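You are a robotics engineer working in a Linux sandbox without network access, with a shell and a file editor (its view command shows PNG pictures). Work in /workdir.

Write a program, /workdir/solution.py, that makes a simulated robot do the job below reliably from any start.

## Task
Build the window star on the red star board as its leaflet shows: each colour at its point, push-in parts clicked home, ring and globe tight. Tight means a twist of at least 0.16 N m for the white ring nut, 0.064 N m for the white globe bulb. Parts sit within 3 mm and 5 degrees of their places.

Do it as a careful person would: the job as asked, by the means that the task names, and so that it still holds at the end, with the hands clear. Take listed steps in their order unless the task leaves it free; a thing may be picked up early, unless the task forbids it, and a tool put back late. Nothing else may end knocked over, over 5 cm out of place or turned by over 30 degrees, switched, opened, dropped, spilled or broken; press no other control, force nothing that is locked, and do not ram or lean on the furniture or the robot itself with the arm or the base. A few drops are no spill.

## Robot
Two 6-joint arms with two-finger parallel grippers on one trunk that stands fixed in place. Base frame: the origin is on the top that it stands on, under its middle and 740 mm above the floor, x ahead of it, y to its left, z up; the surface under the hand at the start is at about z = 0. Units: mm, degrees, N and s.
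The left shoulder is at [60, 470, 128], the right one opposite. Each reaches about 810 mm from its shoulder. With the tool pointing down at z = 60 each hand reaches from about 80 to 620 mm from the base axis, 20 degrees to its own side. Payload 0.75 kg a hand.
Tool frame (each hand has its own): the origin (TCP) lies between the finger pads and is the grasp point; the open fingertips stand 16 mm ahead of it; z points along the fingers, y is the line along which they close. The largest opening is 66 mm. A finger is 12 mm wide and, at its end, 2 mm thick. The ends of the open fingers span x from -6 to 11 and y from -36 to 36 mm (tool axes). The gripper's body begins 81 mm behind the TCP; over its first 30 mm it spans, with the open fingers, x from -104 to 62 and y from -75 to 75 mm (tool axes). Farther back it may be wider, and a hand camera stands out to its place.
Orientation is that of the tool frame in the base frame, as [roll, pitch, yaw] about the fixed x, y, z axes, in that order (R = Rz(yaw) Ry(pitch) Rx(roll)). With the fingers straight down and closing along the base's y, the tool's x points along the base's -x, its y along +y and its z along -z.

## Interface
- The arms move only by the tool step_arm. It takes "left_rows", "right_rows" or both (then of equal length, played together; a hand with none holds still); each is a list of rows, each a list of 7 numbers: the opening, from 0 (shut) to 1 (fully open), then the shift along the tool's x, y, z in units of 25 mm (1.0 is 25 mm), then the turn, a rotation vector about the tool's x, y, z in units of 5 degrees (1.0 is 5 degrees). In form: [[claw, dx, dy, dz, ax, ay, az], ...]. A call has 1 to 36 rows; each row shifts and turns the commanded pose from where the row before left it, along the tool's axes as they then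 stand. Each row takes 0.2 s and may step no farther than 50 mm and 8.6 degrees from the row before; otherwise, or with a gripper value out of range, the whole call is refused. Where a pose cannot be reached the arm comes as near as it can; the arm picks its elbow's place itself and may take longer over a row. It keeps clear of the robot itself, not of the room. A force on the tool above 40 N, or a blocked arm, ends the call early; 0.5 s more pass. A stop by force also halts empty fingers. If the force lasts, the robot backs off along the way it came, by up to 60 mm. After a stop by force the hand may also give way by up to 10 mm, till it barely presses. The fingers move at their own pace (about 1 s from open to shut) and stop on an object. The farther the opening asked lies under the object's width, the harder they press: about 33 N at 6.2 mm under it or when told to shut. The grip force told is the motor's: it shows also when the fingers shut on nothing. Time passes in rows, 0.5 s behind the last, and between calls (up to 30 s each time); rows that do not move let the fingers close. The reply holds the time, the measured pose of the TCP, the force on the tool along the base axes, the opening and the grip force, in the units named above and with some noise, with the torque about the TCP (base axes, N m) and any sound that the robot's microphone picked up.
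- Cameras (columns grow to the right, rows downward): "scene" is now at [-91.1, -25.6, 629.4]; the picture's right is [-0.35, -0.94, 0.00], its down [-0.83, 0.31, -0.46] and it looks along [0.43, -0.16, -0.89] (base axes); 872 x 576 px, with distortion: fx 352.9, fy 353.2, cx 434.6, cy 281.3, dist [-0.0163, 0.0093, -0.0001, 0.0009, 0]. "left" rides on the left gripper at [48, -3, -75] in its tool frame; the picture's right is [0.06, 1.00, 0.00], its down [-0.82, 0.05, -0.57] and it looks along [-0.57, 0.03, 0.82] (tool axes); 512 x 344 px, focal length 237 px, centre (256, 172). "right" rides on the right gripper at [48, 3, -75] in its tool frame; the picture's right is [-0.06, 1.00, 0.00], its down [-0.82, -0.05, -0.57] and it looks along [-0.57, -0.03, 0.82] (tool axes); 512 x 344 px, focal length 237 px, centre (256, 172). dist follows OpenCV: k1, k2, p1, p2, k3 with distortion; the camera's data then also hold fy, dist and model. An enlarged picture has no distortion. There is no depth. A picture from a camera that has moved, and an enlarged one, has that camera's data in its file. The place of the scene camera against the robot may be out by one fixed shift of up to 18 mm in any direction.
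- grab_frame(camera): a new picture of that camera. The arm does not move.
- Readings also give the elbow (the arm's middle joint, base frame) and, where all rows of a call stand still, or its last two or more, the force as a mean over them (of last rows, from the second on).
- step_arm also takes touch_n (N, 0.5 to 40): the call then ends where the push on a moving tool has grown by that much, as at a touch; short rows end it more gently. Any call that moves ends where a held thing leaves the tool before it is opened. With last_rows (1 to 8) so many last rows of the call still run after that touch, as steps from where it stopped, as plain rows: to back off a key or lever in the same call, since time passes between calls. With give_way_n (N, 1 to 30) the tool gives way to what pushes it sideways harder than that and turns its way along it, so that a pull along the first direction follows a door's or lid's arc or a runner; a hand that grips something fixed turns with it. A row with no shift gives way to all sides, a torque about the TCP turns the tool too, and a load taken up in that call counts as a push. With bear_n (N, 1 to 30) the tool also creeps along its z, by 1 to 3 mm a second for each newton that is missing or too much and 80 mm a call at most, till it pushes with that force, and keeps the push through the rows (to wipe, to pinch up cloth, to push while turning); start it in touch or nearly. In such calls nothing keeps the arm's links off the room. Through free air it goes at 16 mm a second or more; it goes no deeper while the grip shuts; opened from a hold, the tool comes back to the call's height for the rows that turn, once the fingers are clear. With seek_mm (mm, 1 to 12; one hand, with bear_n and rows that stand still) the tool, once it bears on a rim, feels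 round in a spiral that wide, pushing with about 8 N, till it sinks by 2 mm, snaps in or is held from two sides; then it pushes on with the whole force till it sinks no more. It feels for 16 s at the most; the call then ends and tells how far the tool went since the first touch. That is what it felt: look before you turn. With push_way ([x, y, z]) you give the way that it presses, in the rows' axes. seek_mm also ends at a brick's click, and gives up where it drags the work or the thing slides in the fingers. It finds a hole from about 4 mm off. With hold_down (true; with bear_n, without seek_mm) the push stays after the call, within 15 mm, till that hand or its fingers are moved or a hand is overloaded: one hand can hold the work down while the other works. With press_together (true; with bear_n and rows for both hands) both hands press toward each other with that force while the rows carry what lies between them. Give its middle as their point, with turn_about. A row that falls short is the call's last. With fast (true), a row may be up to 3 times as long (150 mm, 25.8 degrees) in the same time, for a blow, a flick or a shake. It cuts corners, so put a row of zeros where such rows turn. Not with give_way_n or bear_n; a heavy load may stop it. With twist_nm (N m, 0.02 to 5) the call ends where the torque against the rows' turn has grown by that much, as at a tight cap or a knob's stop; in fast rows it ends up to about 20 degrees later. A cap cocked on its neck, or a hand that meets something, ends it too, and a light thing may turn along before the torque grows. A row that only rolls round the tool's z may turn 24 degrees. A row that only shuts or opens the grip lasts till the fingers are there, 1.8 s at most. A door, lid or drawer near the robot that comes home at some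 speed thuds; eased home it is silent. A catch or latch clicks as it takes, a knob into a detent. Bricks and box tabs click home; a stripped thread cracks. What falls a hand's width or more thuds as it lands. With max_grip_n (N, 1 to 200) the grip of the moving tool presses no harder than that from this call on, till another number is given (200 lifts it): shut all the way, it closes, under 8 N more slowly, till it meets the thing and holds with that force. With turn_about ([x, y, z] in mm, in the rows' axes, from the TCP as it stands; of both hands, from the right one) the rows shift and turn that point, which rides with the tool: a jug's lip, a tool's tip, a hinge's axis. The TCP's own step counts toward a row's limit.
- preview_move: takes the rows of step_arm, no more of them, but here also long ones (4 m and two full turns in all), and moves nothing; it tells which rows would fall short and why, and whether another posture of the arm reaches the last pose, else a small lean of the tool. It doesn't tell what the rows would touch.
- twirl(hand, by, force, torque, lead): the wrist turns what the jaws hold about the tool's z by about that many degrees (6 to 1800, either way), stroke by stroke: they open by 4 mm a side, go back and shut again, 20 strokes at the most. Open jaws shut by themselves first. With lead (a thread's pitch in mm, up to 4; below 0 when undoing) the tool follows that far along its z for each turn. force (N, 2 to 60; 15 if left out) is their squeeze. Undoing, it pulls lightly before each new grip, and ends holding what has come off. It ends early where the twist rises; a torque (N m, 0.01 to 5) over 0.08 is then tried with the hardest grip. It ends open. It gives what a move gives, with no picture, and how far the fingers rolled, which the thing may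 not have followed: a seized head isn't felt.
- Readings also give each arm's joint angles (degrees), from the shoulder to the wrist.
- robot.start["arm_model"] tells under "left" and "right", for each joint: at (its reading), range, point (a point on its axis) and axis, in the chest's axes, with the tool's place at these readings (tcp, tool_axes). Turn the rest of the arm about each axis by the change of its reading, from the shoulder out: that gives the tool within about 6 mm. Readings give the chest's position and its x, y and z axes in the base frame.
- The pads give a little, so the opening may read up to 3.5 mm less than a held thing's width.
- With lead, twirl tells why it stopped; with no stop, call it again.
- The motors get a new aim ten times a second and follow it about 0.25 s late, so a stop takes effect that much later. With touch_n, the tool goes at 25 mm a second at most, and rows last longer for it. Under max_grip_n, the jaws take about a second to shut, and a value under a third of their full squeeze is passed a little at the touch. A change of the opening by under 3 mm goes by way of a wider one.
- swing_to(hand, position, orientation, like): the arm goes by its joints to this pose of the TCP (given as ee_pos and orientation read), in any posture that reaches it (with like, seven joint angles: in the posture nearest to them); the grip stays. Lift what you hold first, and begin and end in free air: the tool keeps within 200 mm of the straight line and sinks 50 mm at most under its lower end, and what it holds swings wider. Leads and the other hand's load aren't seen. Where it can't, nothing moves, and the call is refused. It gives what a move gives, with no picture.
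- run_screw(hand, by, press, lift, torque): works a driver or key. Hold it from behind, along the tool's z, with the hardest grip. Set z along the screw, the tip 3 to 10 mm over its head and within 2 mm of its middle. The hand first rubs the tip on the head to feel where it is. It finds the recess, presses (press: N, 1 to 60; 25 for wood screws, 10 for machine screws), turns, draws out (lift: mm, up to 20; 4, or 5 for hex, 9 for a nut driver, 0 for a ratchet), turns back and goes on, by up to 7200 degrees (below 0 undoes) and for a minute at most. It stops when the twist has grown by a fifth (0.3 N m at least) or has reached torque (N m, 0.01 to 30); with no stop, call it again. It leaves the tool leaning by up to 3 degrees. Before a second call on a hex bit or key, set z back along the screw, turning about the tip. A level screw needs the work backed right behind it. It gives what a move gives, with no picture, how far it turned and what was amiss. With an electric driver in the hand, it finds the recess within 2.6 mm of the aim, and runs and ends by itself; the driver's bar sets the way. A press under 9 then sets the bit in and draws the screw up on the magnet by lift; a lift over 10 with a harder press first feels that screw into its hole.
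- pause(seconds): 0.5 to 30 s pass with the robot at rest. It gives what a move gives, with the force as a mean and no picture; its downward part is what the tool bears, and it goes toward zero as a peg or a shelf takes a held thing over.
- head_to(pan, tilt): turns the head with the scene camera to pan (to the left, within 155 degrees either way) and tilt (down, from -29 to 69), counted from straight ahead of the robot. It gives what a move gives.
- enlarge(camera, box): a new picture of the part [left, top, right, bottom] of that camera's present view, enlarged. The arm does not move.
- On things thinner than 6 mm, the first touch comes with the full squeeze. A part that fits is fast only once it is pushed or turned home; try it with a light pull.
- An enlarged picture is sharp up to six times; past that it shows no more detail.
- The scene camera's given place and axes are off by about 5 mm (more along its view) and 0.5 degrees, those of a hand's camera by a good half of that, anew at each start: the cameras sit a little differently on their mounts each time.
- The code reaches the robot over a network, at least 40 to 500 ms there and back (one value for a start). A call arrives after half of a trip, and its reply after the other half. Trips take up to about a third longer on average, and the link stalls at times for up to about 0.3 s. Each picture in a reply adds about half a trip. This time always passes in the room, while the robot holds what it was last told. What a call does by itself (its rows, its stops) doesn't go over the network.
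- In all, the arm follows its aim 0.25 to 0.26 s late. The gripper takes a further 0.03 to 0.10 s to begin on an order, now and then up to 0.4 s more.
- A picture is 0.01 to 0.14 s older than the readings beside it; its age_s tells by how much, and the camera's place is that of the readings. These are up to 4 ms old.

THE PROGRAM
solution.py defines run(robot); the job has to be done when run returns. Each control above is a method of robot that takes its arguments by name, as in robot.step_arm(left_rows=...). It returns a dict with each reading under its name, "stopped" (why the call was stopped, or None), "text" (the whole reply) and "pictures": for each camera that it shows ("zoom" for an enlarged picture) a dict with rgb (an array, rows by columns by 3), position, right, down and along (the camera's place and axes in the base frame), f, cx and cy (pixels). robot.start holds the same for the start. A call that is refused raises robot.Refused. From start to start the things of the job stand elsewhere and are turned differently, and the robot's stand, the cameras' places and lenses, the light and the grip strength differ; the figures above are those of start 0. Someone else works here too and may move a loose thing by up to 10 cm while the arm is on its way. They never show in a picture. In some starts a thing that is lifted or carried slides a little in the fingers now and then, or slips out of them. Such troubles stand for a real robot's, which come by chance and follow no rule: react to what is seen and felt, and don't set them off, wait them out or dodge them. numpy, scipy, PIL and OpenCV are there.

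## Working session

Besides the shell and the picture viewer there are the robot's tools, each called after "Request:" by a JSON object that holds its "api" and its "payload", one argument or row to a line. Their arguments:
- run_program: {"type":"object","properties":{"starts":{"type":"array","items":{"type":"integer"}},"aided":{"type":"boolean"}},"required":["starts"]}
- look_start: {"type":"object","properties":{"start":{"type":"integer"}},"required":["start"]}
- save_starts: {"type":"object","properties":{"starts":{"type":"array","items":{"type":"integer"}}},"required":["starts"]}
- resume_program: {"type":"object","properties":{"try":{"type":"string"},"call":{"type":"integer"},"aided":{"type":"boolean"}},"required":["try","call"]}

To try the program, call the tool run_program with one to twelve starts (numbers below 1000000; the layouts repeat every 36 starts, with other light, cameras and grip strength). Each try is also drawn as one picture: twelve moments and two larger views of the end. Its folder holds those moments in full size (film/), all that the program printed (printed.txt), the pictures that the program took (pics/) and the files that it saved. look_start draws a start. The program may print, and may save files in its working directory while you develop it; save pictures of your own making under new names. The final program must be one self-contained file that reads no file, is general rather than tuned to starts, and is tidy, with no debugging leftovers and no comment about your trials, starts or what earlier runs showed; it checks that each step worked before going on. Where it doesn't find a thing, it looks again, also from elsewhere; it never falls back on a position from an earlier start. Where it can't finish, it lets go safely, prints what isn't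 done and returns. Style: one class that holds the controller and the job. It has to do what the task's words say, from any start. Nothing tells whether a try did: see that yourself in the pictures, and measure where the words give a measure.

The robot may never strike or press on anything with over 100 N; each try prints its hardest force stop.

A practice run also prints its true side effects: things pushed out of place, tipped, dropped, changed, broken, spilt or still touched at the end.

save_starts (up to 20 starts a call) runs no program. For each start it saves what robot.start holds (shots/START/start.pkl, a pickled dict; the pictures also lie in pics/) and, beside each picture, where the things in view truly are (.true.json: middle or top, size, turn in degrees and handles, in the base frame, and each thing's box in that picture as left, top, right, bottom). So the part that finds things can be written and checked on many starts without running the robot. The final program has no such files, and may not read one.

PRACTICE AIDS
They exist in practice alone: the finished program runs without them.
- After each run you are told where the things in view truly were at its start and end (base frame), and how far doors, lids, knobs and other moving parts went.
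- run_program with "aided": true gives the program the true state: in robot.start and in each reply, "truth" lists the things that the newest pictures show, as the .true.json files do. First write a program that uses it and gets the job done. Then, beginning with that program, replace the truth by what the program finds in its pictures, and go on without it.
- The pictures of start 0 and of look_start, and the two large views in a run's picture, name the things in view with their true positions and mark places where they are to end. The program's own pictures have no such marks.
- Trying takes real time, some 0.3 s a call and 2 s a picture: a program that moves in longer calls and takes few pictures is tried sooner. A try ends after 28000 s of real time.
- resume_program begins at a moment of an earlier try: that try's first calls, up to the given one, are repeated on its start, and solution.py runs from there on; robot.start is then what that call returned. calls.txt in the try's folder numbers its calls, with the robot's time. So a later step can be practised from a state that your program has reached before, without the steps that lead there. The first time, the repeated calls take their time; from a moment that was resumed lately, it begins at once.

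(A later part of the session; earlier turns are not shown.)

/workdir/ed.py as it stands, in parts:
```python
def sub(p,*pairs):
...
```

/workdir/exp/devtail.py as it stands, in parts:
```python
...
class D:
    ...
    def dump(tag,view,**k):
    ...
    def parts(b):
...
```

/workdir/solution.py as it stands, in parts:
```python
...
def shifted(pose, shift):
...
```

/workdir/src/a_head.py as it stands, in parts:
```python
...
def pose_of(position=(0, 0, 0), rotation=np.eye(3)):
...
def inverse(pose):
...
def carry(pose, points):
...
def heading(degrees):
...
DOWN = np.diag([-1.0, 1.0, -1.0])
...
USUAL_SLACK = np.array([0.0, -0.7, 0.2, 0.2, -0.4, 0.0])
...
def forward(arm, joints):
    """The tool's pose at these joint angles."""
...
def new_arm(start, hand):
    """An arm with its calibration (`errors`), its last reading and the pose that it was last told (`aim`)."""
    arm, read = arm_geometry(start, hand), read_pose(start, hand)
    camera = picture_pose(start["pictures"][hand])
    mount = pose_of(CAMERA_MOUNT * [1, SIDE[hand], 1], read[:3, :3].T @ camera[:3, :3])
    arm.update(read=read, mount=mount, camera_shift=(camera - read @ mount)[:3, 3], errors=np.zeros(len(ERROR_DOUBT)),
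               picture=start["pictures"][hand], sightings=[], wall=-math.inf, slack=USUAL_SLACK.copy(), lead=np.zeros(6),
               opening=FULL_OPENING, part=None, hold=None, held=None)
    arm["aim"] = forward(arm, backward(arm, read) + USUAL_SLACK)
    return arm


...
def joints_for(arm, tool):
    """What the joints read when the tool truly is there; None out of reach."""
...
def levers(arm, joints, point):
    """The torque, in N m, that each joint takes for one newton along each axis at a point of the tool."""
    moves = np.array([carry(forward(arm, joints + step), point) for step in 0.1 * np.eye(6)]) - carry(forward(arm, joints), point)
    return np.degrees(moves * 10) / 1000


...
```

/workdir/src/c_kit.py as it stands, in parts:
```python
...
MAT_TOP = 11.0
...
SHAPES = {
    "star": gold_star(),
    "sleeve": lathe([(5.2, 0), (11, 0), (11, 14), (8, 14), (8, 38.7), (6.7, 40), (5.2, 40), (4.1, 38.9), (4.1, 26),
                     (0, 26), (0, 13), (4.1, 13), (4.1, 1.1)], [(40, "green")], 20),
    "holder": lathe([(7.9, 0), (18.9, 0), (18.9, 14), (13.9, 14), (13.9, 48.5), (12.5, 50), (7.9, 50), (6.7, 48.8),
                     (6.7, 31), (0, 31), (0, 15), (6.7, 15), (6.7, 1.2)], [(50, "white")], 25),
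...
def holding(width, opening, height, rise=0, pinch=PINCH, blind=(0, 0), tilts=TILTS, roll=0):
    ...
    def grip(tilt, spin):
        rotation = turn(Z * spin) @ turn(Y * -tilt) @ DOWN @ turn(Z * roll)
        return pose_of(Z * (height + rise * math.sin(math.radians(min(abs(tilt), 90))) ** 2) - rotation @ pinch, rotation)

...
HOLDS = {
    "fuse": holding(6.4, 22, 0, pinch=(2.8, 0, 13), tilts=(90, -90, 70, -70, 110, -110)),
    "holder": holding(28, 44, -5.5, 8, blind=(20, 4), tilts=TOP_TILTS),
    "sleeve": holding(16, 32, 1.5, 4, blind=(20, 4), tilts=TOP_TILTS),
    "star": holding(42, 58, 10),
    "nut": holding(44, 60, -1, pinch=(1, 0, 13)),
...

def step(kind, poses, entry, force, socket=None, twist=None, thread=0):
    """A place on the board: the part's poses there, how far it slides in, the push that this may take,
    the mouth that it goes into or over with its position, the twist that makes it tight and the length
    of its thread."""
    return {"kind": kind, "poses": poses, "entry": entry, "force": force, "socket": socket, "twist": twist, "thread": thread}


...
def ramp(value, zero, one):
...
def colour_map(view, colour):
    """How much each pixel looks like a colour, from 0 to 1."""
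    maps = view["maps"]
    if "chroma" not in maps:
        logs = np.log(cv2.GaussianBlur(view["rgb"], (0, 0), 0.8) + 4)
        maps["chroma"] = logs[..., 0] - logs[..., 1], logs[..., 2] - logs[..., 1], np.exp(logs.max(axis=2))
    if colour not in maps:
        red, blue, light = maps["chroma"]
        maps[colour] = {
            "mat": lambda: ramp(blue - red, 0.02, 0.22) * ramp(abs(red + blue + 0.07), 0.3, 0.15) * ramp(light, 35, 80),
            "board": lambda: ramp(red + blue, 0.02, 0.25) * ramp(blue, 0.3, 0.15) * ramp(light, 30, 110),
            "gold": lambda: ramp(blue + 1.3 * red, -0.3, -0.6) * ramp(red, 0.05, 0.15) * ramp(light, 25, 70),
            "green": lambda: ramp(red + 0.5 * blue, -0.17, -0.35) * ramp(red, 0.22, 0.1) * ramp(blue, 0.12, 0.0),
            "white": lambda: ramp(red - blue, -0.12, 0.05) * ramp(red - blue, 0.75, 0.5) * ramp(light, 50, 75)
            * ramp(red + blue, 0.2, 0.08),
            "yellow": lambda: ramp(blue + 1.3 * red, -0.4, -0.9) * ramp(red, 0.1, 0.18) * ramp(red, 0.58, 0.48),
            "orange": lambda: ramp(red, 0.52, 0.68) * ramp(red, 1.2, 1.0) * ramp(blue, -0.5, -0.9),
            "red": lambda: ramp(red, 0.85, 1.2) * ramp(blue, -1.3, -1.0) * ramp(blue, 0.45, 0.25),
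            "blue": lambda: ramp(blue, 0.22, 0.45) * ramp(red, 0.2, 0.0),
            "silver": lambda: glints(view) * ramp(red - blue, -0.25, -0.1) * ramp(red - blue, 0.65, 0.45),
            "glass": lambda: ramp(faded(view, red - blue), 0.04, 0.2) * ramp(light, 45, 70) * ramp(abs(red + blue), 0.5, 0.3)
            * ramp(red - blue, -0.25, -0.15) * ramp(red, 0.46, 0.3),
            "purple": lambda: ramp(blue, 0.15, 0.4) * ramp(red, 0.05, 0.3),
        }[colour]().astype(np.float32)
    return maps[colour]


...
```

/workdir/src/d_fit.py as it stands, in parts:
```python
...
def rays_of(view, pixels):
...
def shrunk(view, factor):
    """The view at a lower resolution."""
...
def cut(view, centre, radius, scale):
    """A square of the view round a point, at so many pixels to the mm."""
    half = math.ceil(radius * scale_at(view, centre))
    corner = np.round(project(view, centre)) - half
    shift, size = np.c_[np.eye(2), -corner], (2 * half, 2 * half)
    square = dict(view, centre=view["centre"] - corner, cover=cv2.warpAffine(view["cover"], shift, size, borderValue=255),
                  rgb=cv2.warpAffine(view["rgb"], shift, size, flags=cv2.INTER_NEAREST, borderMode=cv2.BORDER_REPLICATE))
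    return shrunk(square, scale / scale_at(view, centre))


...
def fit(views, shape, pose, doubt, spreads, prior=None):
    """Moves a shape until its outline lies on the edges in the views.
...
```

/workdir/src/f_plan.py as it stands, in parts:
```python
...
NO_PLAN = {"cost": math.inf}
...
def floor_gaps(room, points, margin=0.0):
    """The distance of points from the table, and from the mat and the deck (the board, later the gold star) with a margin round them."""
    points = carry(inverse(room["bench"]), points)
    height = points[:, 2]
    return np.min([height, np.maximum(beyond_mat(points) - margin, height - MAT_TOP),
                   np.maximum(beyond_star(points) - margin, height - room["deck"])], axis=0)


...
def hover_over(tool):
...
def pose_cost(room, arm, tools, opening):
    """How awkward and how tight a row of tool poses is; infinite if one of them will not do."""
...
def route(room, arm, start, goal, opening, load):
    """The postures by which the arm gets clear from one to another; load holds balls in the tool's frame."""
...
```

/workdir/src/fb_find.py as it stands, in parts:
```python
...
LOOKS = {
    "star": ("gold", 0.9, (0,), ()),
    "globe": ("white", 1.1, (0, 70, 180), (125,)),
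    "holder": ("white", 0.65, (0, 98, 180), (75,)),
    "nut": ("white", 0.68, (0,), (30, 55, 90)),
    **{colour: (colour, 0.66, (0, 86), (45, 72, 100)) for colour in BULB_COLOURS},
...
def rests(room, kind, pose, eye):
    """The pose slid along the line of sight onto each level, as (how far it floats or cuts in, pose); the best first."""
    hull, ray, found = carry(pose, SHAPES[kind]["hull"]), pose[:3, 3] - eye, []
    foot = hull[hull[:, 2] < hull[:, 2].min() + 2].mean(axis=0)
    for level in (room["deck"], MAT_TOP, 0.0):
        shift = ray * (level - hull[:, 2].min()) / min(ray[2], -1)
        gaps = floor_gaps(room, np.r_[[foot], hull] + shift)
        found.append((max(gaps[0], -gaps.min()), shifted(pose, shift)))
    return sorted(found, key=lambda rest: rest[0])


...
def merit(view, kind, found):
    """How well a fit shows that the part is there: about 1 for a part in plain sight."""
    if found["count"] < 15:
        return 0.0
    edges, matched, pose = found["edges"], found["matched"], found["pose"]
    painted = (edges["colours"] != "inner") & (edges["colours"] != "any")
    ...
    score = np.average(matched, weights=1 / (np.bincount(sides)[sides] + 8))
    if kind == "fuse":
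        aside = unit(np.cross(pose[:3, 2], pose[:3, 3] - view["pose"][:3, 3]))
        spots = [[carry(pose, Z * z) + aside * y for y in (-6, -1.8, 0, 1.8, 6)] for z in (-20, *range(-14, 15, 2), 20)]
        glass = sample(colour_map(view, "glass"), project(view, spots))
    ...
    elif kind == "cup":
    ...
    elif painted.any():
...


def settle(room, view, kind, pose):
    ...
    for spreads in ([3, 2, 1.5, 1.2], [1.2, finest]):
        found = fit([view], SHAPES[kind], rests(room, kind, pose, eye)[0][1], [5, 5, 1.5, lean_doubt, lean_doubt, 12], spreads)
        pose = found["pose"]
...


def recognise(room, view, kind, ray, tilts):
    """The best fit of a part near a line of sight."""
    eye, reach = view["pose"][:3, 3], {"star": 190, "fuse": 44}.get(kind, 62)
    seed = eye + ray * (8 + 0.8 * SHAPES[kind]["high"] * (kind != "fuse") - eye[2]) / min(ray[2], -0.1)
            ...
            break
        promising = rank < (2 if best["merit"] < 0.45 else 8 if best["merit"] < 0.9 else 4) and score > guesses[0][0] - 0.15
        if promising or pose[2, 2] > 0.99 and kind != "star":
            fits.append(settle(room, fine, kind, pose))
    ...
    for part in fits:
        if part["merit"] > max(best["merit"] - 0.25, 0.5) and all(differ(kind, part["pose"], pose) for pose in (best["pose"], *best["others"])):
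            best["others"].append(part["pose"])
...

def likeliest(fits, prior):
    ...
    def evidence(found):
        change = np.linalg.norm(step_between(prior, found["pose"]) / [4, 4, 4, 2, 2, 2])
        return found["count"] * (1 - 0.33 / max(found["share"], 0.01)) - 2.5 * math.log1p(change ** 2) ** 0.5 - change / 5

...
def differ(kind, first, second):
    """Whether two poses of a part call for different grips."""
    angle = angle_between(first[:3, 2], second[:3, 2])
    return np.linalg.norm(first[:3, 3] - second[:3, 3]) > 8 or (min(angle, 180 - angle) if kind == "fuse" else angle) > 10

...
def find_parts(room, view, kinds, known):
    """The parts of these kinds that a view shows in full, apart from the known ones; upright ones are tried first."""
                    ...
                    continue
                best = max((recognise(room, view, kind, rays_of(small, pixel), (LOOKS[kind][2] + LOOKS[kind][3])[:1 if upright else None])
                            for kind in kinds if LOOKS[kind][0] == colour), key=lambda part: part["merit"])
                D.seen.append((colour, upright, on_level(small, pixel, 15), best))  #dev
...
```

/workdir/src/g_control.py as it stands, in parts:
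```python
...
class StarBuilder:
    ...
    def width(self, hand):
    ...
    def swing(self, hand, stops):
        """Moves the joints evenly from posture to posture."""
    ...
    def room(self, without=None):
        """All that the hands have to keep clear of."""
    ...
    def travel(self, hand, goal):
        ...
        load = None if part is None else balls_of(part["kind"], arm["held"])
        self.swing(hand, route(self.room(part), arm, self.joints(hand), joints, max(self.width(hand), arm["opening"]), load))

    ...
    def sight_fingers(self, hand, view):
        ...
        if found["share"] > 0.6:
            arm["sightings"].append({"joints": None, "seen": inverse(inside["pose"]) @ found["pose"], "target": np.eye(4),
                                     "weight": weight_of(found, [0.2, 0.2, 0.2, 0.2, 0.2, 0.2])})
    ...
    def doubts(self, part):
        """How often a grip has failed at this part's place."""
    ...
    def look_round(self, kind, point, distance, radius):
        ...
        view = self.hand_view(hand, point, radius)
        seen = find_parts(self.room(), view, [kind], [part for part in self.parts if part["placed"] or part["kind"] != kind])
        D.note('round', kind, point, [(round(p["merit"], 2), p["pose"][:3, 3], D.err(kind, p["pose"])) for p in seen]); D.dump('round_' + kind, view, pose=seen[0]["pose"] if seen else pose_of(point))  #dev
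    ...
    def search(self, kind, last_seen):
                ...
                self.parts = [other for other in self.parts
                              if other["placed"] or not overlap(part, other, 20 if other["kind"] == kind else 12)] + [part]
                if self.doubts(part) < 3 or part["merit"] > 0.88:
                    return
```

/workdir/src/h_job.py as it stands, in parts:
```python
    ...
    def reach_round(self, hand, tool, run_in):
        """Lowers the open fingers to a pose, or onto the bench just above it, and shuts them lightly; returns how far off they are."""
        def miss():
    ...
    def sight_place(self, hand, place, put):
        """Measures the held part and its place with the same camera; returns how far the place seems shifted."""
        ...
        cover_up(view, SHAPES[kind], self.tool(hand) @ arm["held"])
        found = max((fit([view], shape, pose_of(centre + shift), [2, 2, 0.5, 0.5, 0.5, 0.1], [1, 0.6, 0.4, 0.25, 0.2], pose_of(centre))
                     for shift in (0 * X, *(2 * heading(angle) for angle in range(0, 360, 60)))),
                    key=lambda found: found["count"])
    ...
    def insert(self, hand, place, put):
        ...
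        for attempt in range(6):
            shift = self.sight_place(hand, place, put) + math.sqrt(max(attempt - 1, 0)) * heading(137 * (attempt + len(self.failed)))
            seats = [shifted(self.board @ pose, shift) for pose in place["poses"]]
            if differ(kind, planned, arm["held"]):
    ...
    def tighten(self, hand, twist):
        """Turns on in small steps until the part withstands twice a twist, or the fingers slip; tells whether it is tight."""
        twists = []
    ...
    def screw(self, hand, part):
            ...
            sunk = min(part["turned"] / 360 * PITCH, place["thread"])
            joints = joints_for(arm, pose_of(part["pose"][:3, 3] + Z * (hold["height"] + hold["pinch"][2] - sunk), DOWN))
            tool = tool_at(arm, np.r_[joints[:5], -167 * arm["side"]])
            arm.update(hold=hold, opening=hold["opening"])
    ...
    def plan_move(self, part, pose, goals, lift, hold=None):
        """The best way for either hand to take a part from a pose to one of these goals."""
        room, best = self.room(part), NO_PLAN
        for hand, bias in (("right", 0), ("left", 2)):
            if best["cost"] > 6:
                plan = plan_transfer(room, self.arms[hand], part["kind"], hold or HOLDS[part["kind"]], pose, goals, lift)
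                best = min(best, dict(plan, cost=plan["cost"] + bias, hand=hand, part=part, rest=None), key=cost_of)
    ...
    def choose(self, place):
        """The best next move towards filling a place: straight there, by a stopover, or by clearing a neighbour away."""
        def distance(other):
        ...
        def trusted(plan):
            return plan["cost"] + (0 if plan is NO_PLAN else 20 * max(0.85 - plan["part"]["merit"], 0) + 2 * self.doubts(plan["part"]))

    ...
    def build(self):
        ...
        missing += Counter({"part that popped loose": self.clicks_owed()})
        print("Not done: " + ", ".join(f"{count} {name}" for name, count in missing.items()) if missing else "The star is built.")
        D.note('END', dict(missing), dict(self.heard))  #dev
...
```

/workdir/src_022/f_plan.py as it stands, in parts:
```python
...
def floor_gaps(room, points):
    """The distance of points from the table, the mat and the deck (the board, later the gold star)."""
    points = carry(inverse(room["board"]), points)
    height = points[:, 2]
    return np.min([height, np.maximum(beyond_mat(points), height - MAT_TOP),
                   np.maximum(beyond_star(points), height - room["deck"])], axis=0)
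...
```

```bash
cd /workdir && python - <<'E'
from ed import sub
sub('src/a_head.py','''    moves = np.array([carry(forward(arm, joints + step), point) for step in 0.1 * np.eye(6)]) - carry(forward(arm, joints), point)
    return np.degrees(moves * 10) / 1000''','''    nudged = np.array([carry(forward(arm, joints + step), point) for step in 0.1 * np.eye(6)])
    return np.degrees((nudged - carry(forward(arm, joints), point)) * 10) / 1000''',
'''wall=-math.inf, slack=USUAL_SLACK.copy(), lead=np.zeros(6),
               opening''','''wall=-math.inf, slack=USUAL_SLACK.copy(),
               lead=np.zeros(6), opening''')
sub('src/c_kit.py','''        return pose_of(Z * (height + rise * math.sin(math.radians(min(abs(tilt), 90))) ** 2) - rotation @ pinch, rotation)''',
'''        sideways = math.sin(math.radians(min(abs(tilt), 90))) ** 2
        return pose_of(Z * (height + rise * sideways) - rotation @ pinch, rotation)''',
''' * ramp(light, 45, 70) * ramp(abs(red + blue), 0.5, 0.3)
            * ramp(red - blue''',''' * ramp(light, 45, 70)
            * ramp(abs(red + blue), 0.5, 0.3) * ramp(red - blue''',
'def step(kind, poses','def station(kind, poses')
import re
s=open('src/c_kit.py').read(); s=re.sub(r'(?<![_\w])step\(','station(',s); open('src/c_kit.py','w').write(s)
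sub('src/d_fit.py','''    square = dict(view, centre=view["centre"] - corner, cover=cv2.warpAffine(view["cover"], shift, size, borderValue=255),
                  rgb=cv2.warpAffine(view["rgb"], shift, size, flags=cv2.INTER_NEAREST, borderMode=cv2.BORDER_REPLICATE))
    return shrunk(square, scale''','''    rgb = cv2.warpAffine(view["rgb"], shift, size, flags=cv2.INTER_NEAREST, borderMode=cv2.BORDER_REPLICATE)
    cover = cv2.warpAffine(view["cover"], shift, size, borderValue=255)
    return shrunk(dict(view, rgb=rgb, cover=cover, centre=view["centre"] - corner), scale''')
sub('src/f_plan.py','"""The distance of points from the table, and from the mat and the deck (the board, later the gold star) with a margin round them."""',
'''"""The distance of points from the table, the mat and the deck (the board, later the gold star).

    The mat and the deck count as wider by the margin.
    """''')
sub('src/fb_find.py','"""The pose slid along the line of sight onto each level, as (how far it floats or cuts in, pose); the best first."""',
'"""The pose slid along the line of sight onto each level, as (how far it floats or cuts in, pose), best first."""',
'''        if part["merit"] > max(best["merit"] - 0.25, 0.5) and all(differ(kind, part["pose"], pose) for pose in (best["pose"], *best["others"])):''',
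'''        novel = all(differ(kind, part["pose"], pose) for pose in (best["pose"], *best["others"]))
        if novel and part["merit"] > max(best["merit"] - 0.25, 0.5):''',
'''        promising = rank < (2 if best["merit"] < 0.45 else 8 if best["merit"] < 0.9 else 4) and score > guesses[0][0] - 0.15
''','''        patience = 2 if best["merit"] < 0.45 else 8 if best["merit"] < 0.9 else 4
        promising = rank < patience and score > guesses[0][0] - 0.15
''',
'''        return found["count"] * (1 - 0.33 / max(found["share"], 0.01)) - 2.5 * math.log1p(change ** 2) ** 0.5 - change / 5''',
'''        support = found["count"] * (1 - 0.33 / max(found["share"], 0.01))
        return support - 2.5 * math.log1p(change ** 2) ** 0.5 - change / 5''',
'''    return np.linalg.norm(first[:3, 3] - second[:3, 3]) > 8 or (min(angle, 180 - angle) if kind == "fuse" else angle) > 10''',
'''    if kind == "fuse":
        angle = min(angle, 180 - angle)
    return np.linalg.norm(first[:3, 3] - second[:3, 3]) > 8 or angle > 10''',
'''                best = max((recognise(room, view, kind, rays_of(small, pixel), (LOOKS[kind][2] + LOOKS[kind][3])[:1 if upright else None])
''','''                best = max((recognise(room, view, kind, rays_of(small, pixel), upright)
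''',
'''def recognise(room, view, kind, ray, tilts):
    """The best fit of a part near a line of sight."""
''','''def recognise(room, view, kind, ray, upright):
    """The best fit of a part near a line of sight, either upright or resting in any way."""
    tilts = (LOOKS[kind][2] + LOOKS[kind][3])[:1 if upright else None]
''',
'''        found = fit([view], SHAPES[kind], rests(room, kind, pose, eye)[0][1], [5, 5, 1.5, lean_doubt, lean_doubt, 12], spreads)''',
'''        resting = rests(room, kind, pose, eye)[0][1]
        found = fit([view], SHAPES[kind], resting, [5, 5, 1.5, lean_doubt, lean_doubt, 12], spreads)''')
sub('src/g_control.py','''        self.swing(hand, route(self.room(part), arm, self.joints(hand), joints, max(self.width(hand), arm["opening"]), load))''',
'''        opening = max(self.width(hand), arm["opening"])
        self.swing(hand, route(self.room(part), arm, self.joints(hand), joints, opening, load))''',
'''        seen = find_parts(self.room(), view, [kind], [part for part in self.parts if part["placed"] or part["kind"] != kind])''',
'''        known = [part for part in self.parts if part["placed"] or part["kind"] != kind]
        seen = find_parts(self.room(), view, [kind], known)''',
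'''20 if other["kind"] == kind else 12)] + [part]
''','''20 if other["kind"] == kind else 12)]
                self.parts.append(part)
''',
'''            arm["sightings"].append({"joints": None, "seen": inverse(inside["pose"]) @ found["pose"], "target": np.eye(4),''',
'''            seen = inverse(inside["pose"]) @ found["pose"]
            arm["sightings"].append({"joints": None, "seen": seen, "target": np.eye(4),''')
sub('src/h_job.py','"""Lowers the open fingers to a pose, or onto the bench just above it, and shuts them lightly; returns how far off they are."""',
'''"""Lowers the open fingers to a pose, or onto the bench just above it, and shuts them lightly.

        Returns how far off they are.
        """''',
'"""Turns on in small steps until the part withstands twice a twist, or the fingers slip; tells whether it is tight."""',
'"""Turns on bit by bit until the part withstands twice a twist or the fingers slip; tells if it is tight."""',
'"""The best next move towards filling a place: straight there, by a stopover, or by clearing a neighbour away."""',
'"""The best next move towards filling a place: straight there, by a stopover, or by moving a neighbour."""',
'''        found = max((fit([view], shape, pose_of(centre + shift), [2, 2, 0.5, 0.5, 0.5, 0.1], [1, 0.6, 0.4, 0.25, 0.2], pose_of(centre))
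''','''        doubt, spreads = [2, 2, 0.5, 0.5, 0.5, 0.1], [1, 0.6, 0.4, 0.25, 0.2]
        found = max((fit([view], shape, pose_of(centre + shift), doubt, spreads, pose_of(centre))
''',
'''            shift = self.sight_place(hand, place, put) + math.sqrt(max(attempt - 1, 0)) * heading(137 * (attempt + len(self.failed)))
''','''            groping = math.sqrt(max(attempt - 1, 0)) * heading(137 * (attempt + len(self.failed)))
            shift = self.sight_place(hand, place, put) + groping
''',
'''            joints = joints_for(arm, pose_of(part["pose"][:3, 3] + Z * (hold["height"] + hold["pinch"][2] - sunk), DOWN))
''','''            position = part["pose"][:3, 3] + Z * (hold["height"] + hold["pinch"][2] - sunk)
            joints = joints_for(arm, pose_of(position, DOWN))
''',
'''        room, best = self.room(part), NO_PLAN
''','''        room, hold, best = self.room(part), hold or HOLDS[part["kind"]], NO_PLAN
''','''part["kind"], hold or HOLDS[part["kind"]], pose, goals, lift)''','''part["kind"], hold, pose, goals, lift)''',
'''            return plan["cost"] + (0 if plan is NO_PLAN else 20 * max(0.85 - plan["part"]["merit"], 0) + 2 * self.doubts(plan["part"]))''',
'''            if plan is NO_PLAN:
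                return math.inf
            return plan["cost"] + 20 * max(0.85 - plan["part"]["merit"], 0) + 2 * self.doubts(plan["part"])''',
'''        print("Not done: " + ", ".join(f"{count} {name}" for name, count in missing.items()) if missing else "The star is built.")''',
'''        if missing:
            print("Not done: " + ", ".join(f"{count} {name}" for name, count in missing.items()) + ".")
        else:
            print("The star is built.")''')
E
./final.sh; cp solution.py tmp/before.py
cat > exp/wrap.py <<'E'
import tokenize,io,glob
for f in sorted(glob.glob('/workdir/src/*.py')):
    s=open(f).read(); L=s.split('\n'); cand={}; stack=[]; prev=None
    for t in tokenize.generate_tokens(io.StringIO(s).readline):
        r,c=t.start
        if stack and prev and prev.end[0]==r and len(L[r-1])>120 and not L[r-1].endswith('#dev') and t.type not in(tokenize.NL,):
            kind=0 if t.string=='for' else 1 if prev.string==',' else 2 if t.string in('if','+','and','or') else None
            ind=stack[-1]+1
            if kind is not None and c<=121 and ind+len(L[r-1])-c<=120 and c>ind+10: cand.setdefault(r,[]).append((len(stack)+1.2*kind+abs(c-85)/60,c,ind))
        if t.string in '([{' and t.type==tokenize.OP: stack.append(c)
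        if t.string in ')]}' and t.type==tokenize.OP: stack.pop()
        prev=t
    for r,cs in cand.items():
        _,c,ind=min(cs); L[r-1]=L[r-1][:c].rstrip()+'\n'+' '*ind+L[r-1][c:]; print(L[r-1])
    open(f,'w').write('\n'.join(L))
E
python exp/wrap.py; ./final.sh; python -c "
import ast;print(ast.dump(ast.parse(open('solution.py').read()))==ast.dump(ast.parse(open('tmp/before.py').read())))"; awk 'length>120{print NR": "$0}' solution.py
```

```text
  2097  13135 106939 solution.py
    rims += [[radius, height - centre, 1, 0, math.tau * k / 16, 1, 0, 1, 0]
             for radius, height in grooves for k in range(16)]
TILTS = (0, 180, *(way * tilt for tilt in (15, 25, 35, 45, 55, 62, 70, 90, 110, 125, 135, 145, 155, 165)
                   for way in (1, -1)))
    "fuse": lathe([(0, 0), (3.2, 0), (3.2, 6), (2.9, 6), (2.9, 26), (3.2, 26), (3.2, 32), (0, 32)],
                  [(32, "glass")], 16),
                      (9.5, 34), (8.8, 39), (7.3, 44), (5.0, 49), (2.2, 54), (0, 54)],
                     [(22.5, "green"), (54, colour)], 27)
    "holder": [holding(38, 52, -18), holding(28, 42, 14, tilts=TOP_TILTS),
               holding(50, 66, 0, pinch=(3.7, 0, 9), **BY_THE_ENDS)],
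    "sleeve": [holding(22, 36, -13), holding(16, 30, 12, tilts=TOP_TILTS),
               holding(40, 56, 0, pinch=(3.7, 0, 10), **BY_THE_ENDS)],
    return {"kind": kind, "poses": poses, "entry": entry, "force": force, "socket": socket,
            "twist": twist, "thread": thread}
TILES = [*((x, y, 20) for y in (-410, -150, 110, 330) for x in (65, -165)), (240, -480, 20),
         (-350, -170, 20), (-350, 250, 20)]
SPOTS = [*((-195, y, 0) for y in (60, 0, 120, -60, -120, -180)), *((x, y, MAT_TOP)
                                                                   for y in (-210, -290, 290) for x in (30, -50))]
                   ((-104, -90), (164, 171), (0, 21)), ((-104, -90), (191, 198), (0, 21)),
                   ((-150, 200), (445, 800), (0, 150))])
        cost += pose_cost(room, arm, [tool, hover_over(tool), *(shifted(tool, Z * up) for up in (7, 16, lift))],
                          opening)
    grips = [(spin, pose_of(0 * X, turn(Z * spin)) @ inverse(arm["held"]))
             for spin in range(0, 360, 72 if kind == "star" else 12)]
            inside, outside = (pick(colour_map(view, colour), (pixels + way * across)[colours == colour])
                               for way in (-2.5, 2.5))
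        fill = [sample(colour_map(view, colour), inside[edges["colours"] == colour])
                for colour in set(edges["colours"][painted])]
    return likeliest([found] + [fit([view], SHAPES["globe"], start, [2, 2, 2, 3, 3, 3], [0.7, 0.35])
                                for start in starts], prior)
            rows = [np.r_[arm["opening"] / FULL_OPENING, step[:3, 3] / 25, turn_of(step) / 5].tolist()
                    for step in steps]
        rows = [[arm["opening"] / FULL_OPENING, 0, 0, 0, 0, 0, angle / 5]
                for angle in [degrees / count] * count + [0] * rest]
        edge = [carry(self.bench, [LEAFLET_FOOT, LEAFLET_END, 0] + turn(Y * LEAFLET_LEAN) @ Z * up)
                for up in range(0, 310, 15)]
        found = fit([inside], finger_drawing(self.width(hand)), np.eye(4),
                    [3, 3, 3, 0.3, 0.3, 0.3], [3, 2, 1, 0.5, 0.4])
            kinds = [kind for kind in wanted - Counter(part["kind"]
                                                       for part in sure) if (kind == "star") == (radius > 200)]
        return max(seen, key=lambda part: part["merit"] - np.linalg.norm(part["pose"][:3, 3] - point) / 200,
                   default=None)
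        score, pose = max((refit(view, kind, pose) for pose in (part["pose"], *part["others"])),
                          key=lambda found: found[0])
        parts = sorted(self.loose(place["kind"]),
                       key=lambda part: np.linalg.norm(part["pose"][:3, 3] - goals[0][:3, 3]))
  2120  13135 107460 solution.py
True
```

```bash
cd /workdir && python - <<'E'
from ed import sub
sub('src/c_kit.py',''', *((x, y, MAT_TOP)
                                                                   for y in (-210''',''',
         *((x, y, MAT_TOP) for y in (-210''',
''' (240, -480, 20),
         (-350''','''
         (240, -480, 20), (-350''')
s=open('src/c_kit.py').read().replace('station(','place_for('); open('src/c_kit.py','w').write(s)
sub('src/g_control.py','''            kinds = [kind for kind in wanted - Counter(part["kind"]
                                                       for part in sure) if (kind == "star") == (radius > 200)]''',
'''            lacking = wanted - Counter(part["kind"] for part in sure)
            kinds = [kind for kind in lacking if (kind == "star") == (radius > 200)]''')
sub('src/f_plan.py','''        cost += pose_cost(room, arm, [tool, hover_over(tool), *(shifted(tool, Z * up) for up in (7, 16, lift))],
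                          opening)''','''        lifted = [shifted(tool, Z * up) for up in (7, 16, lift)]
        cost += pose_cost(room, arm, [tool, hover_over(tool), *lifted], opening)''')
E
./final.sh; awk 'length>120{print NR": "$0}' solution.py; cp solution.py tmp/final_candidate.py; ./mk.sh exp/drop.py
```

```text
  2120  13141 107393 solution.py
```

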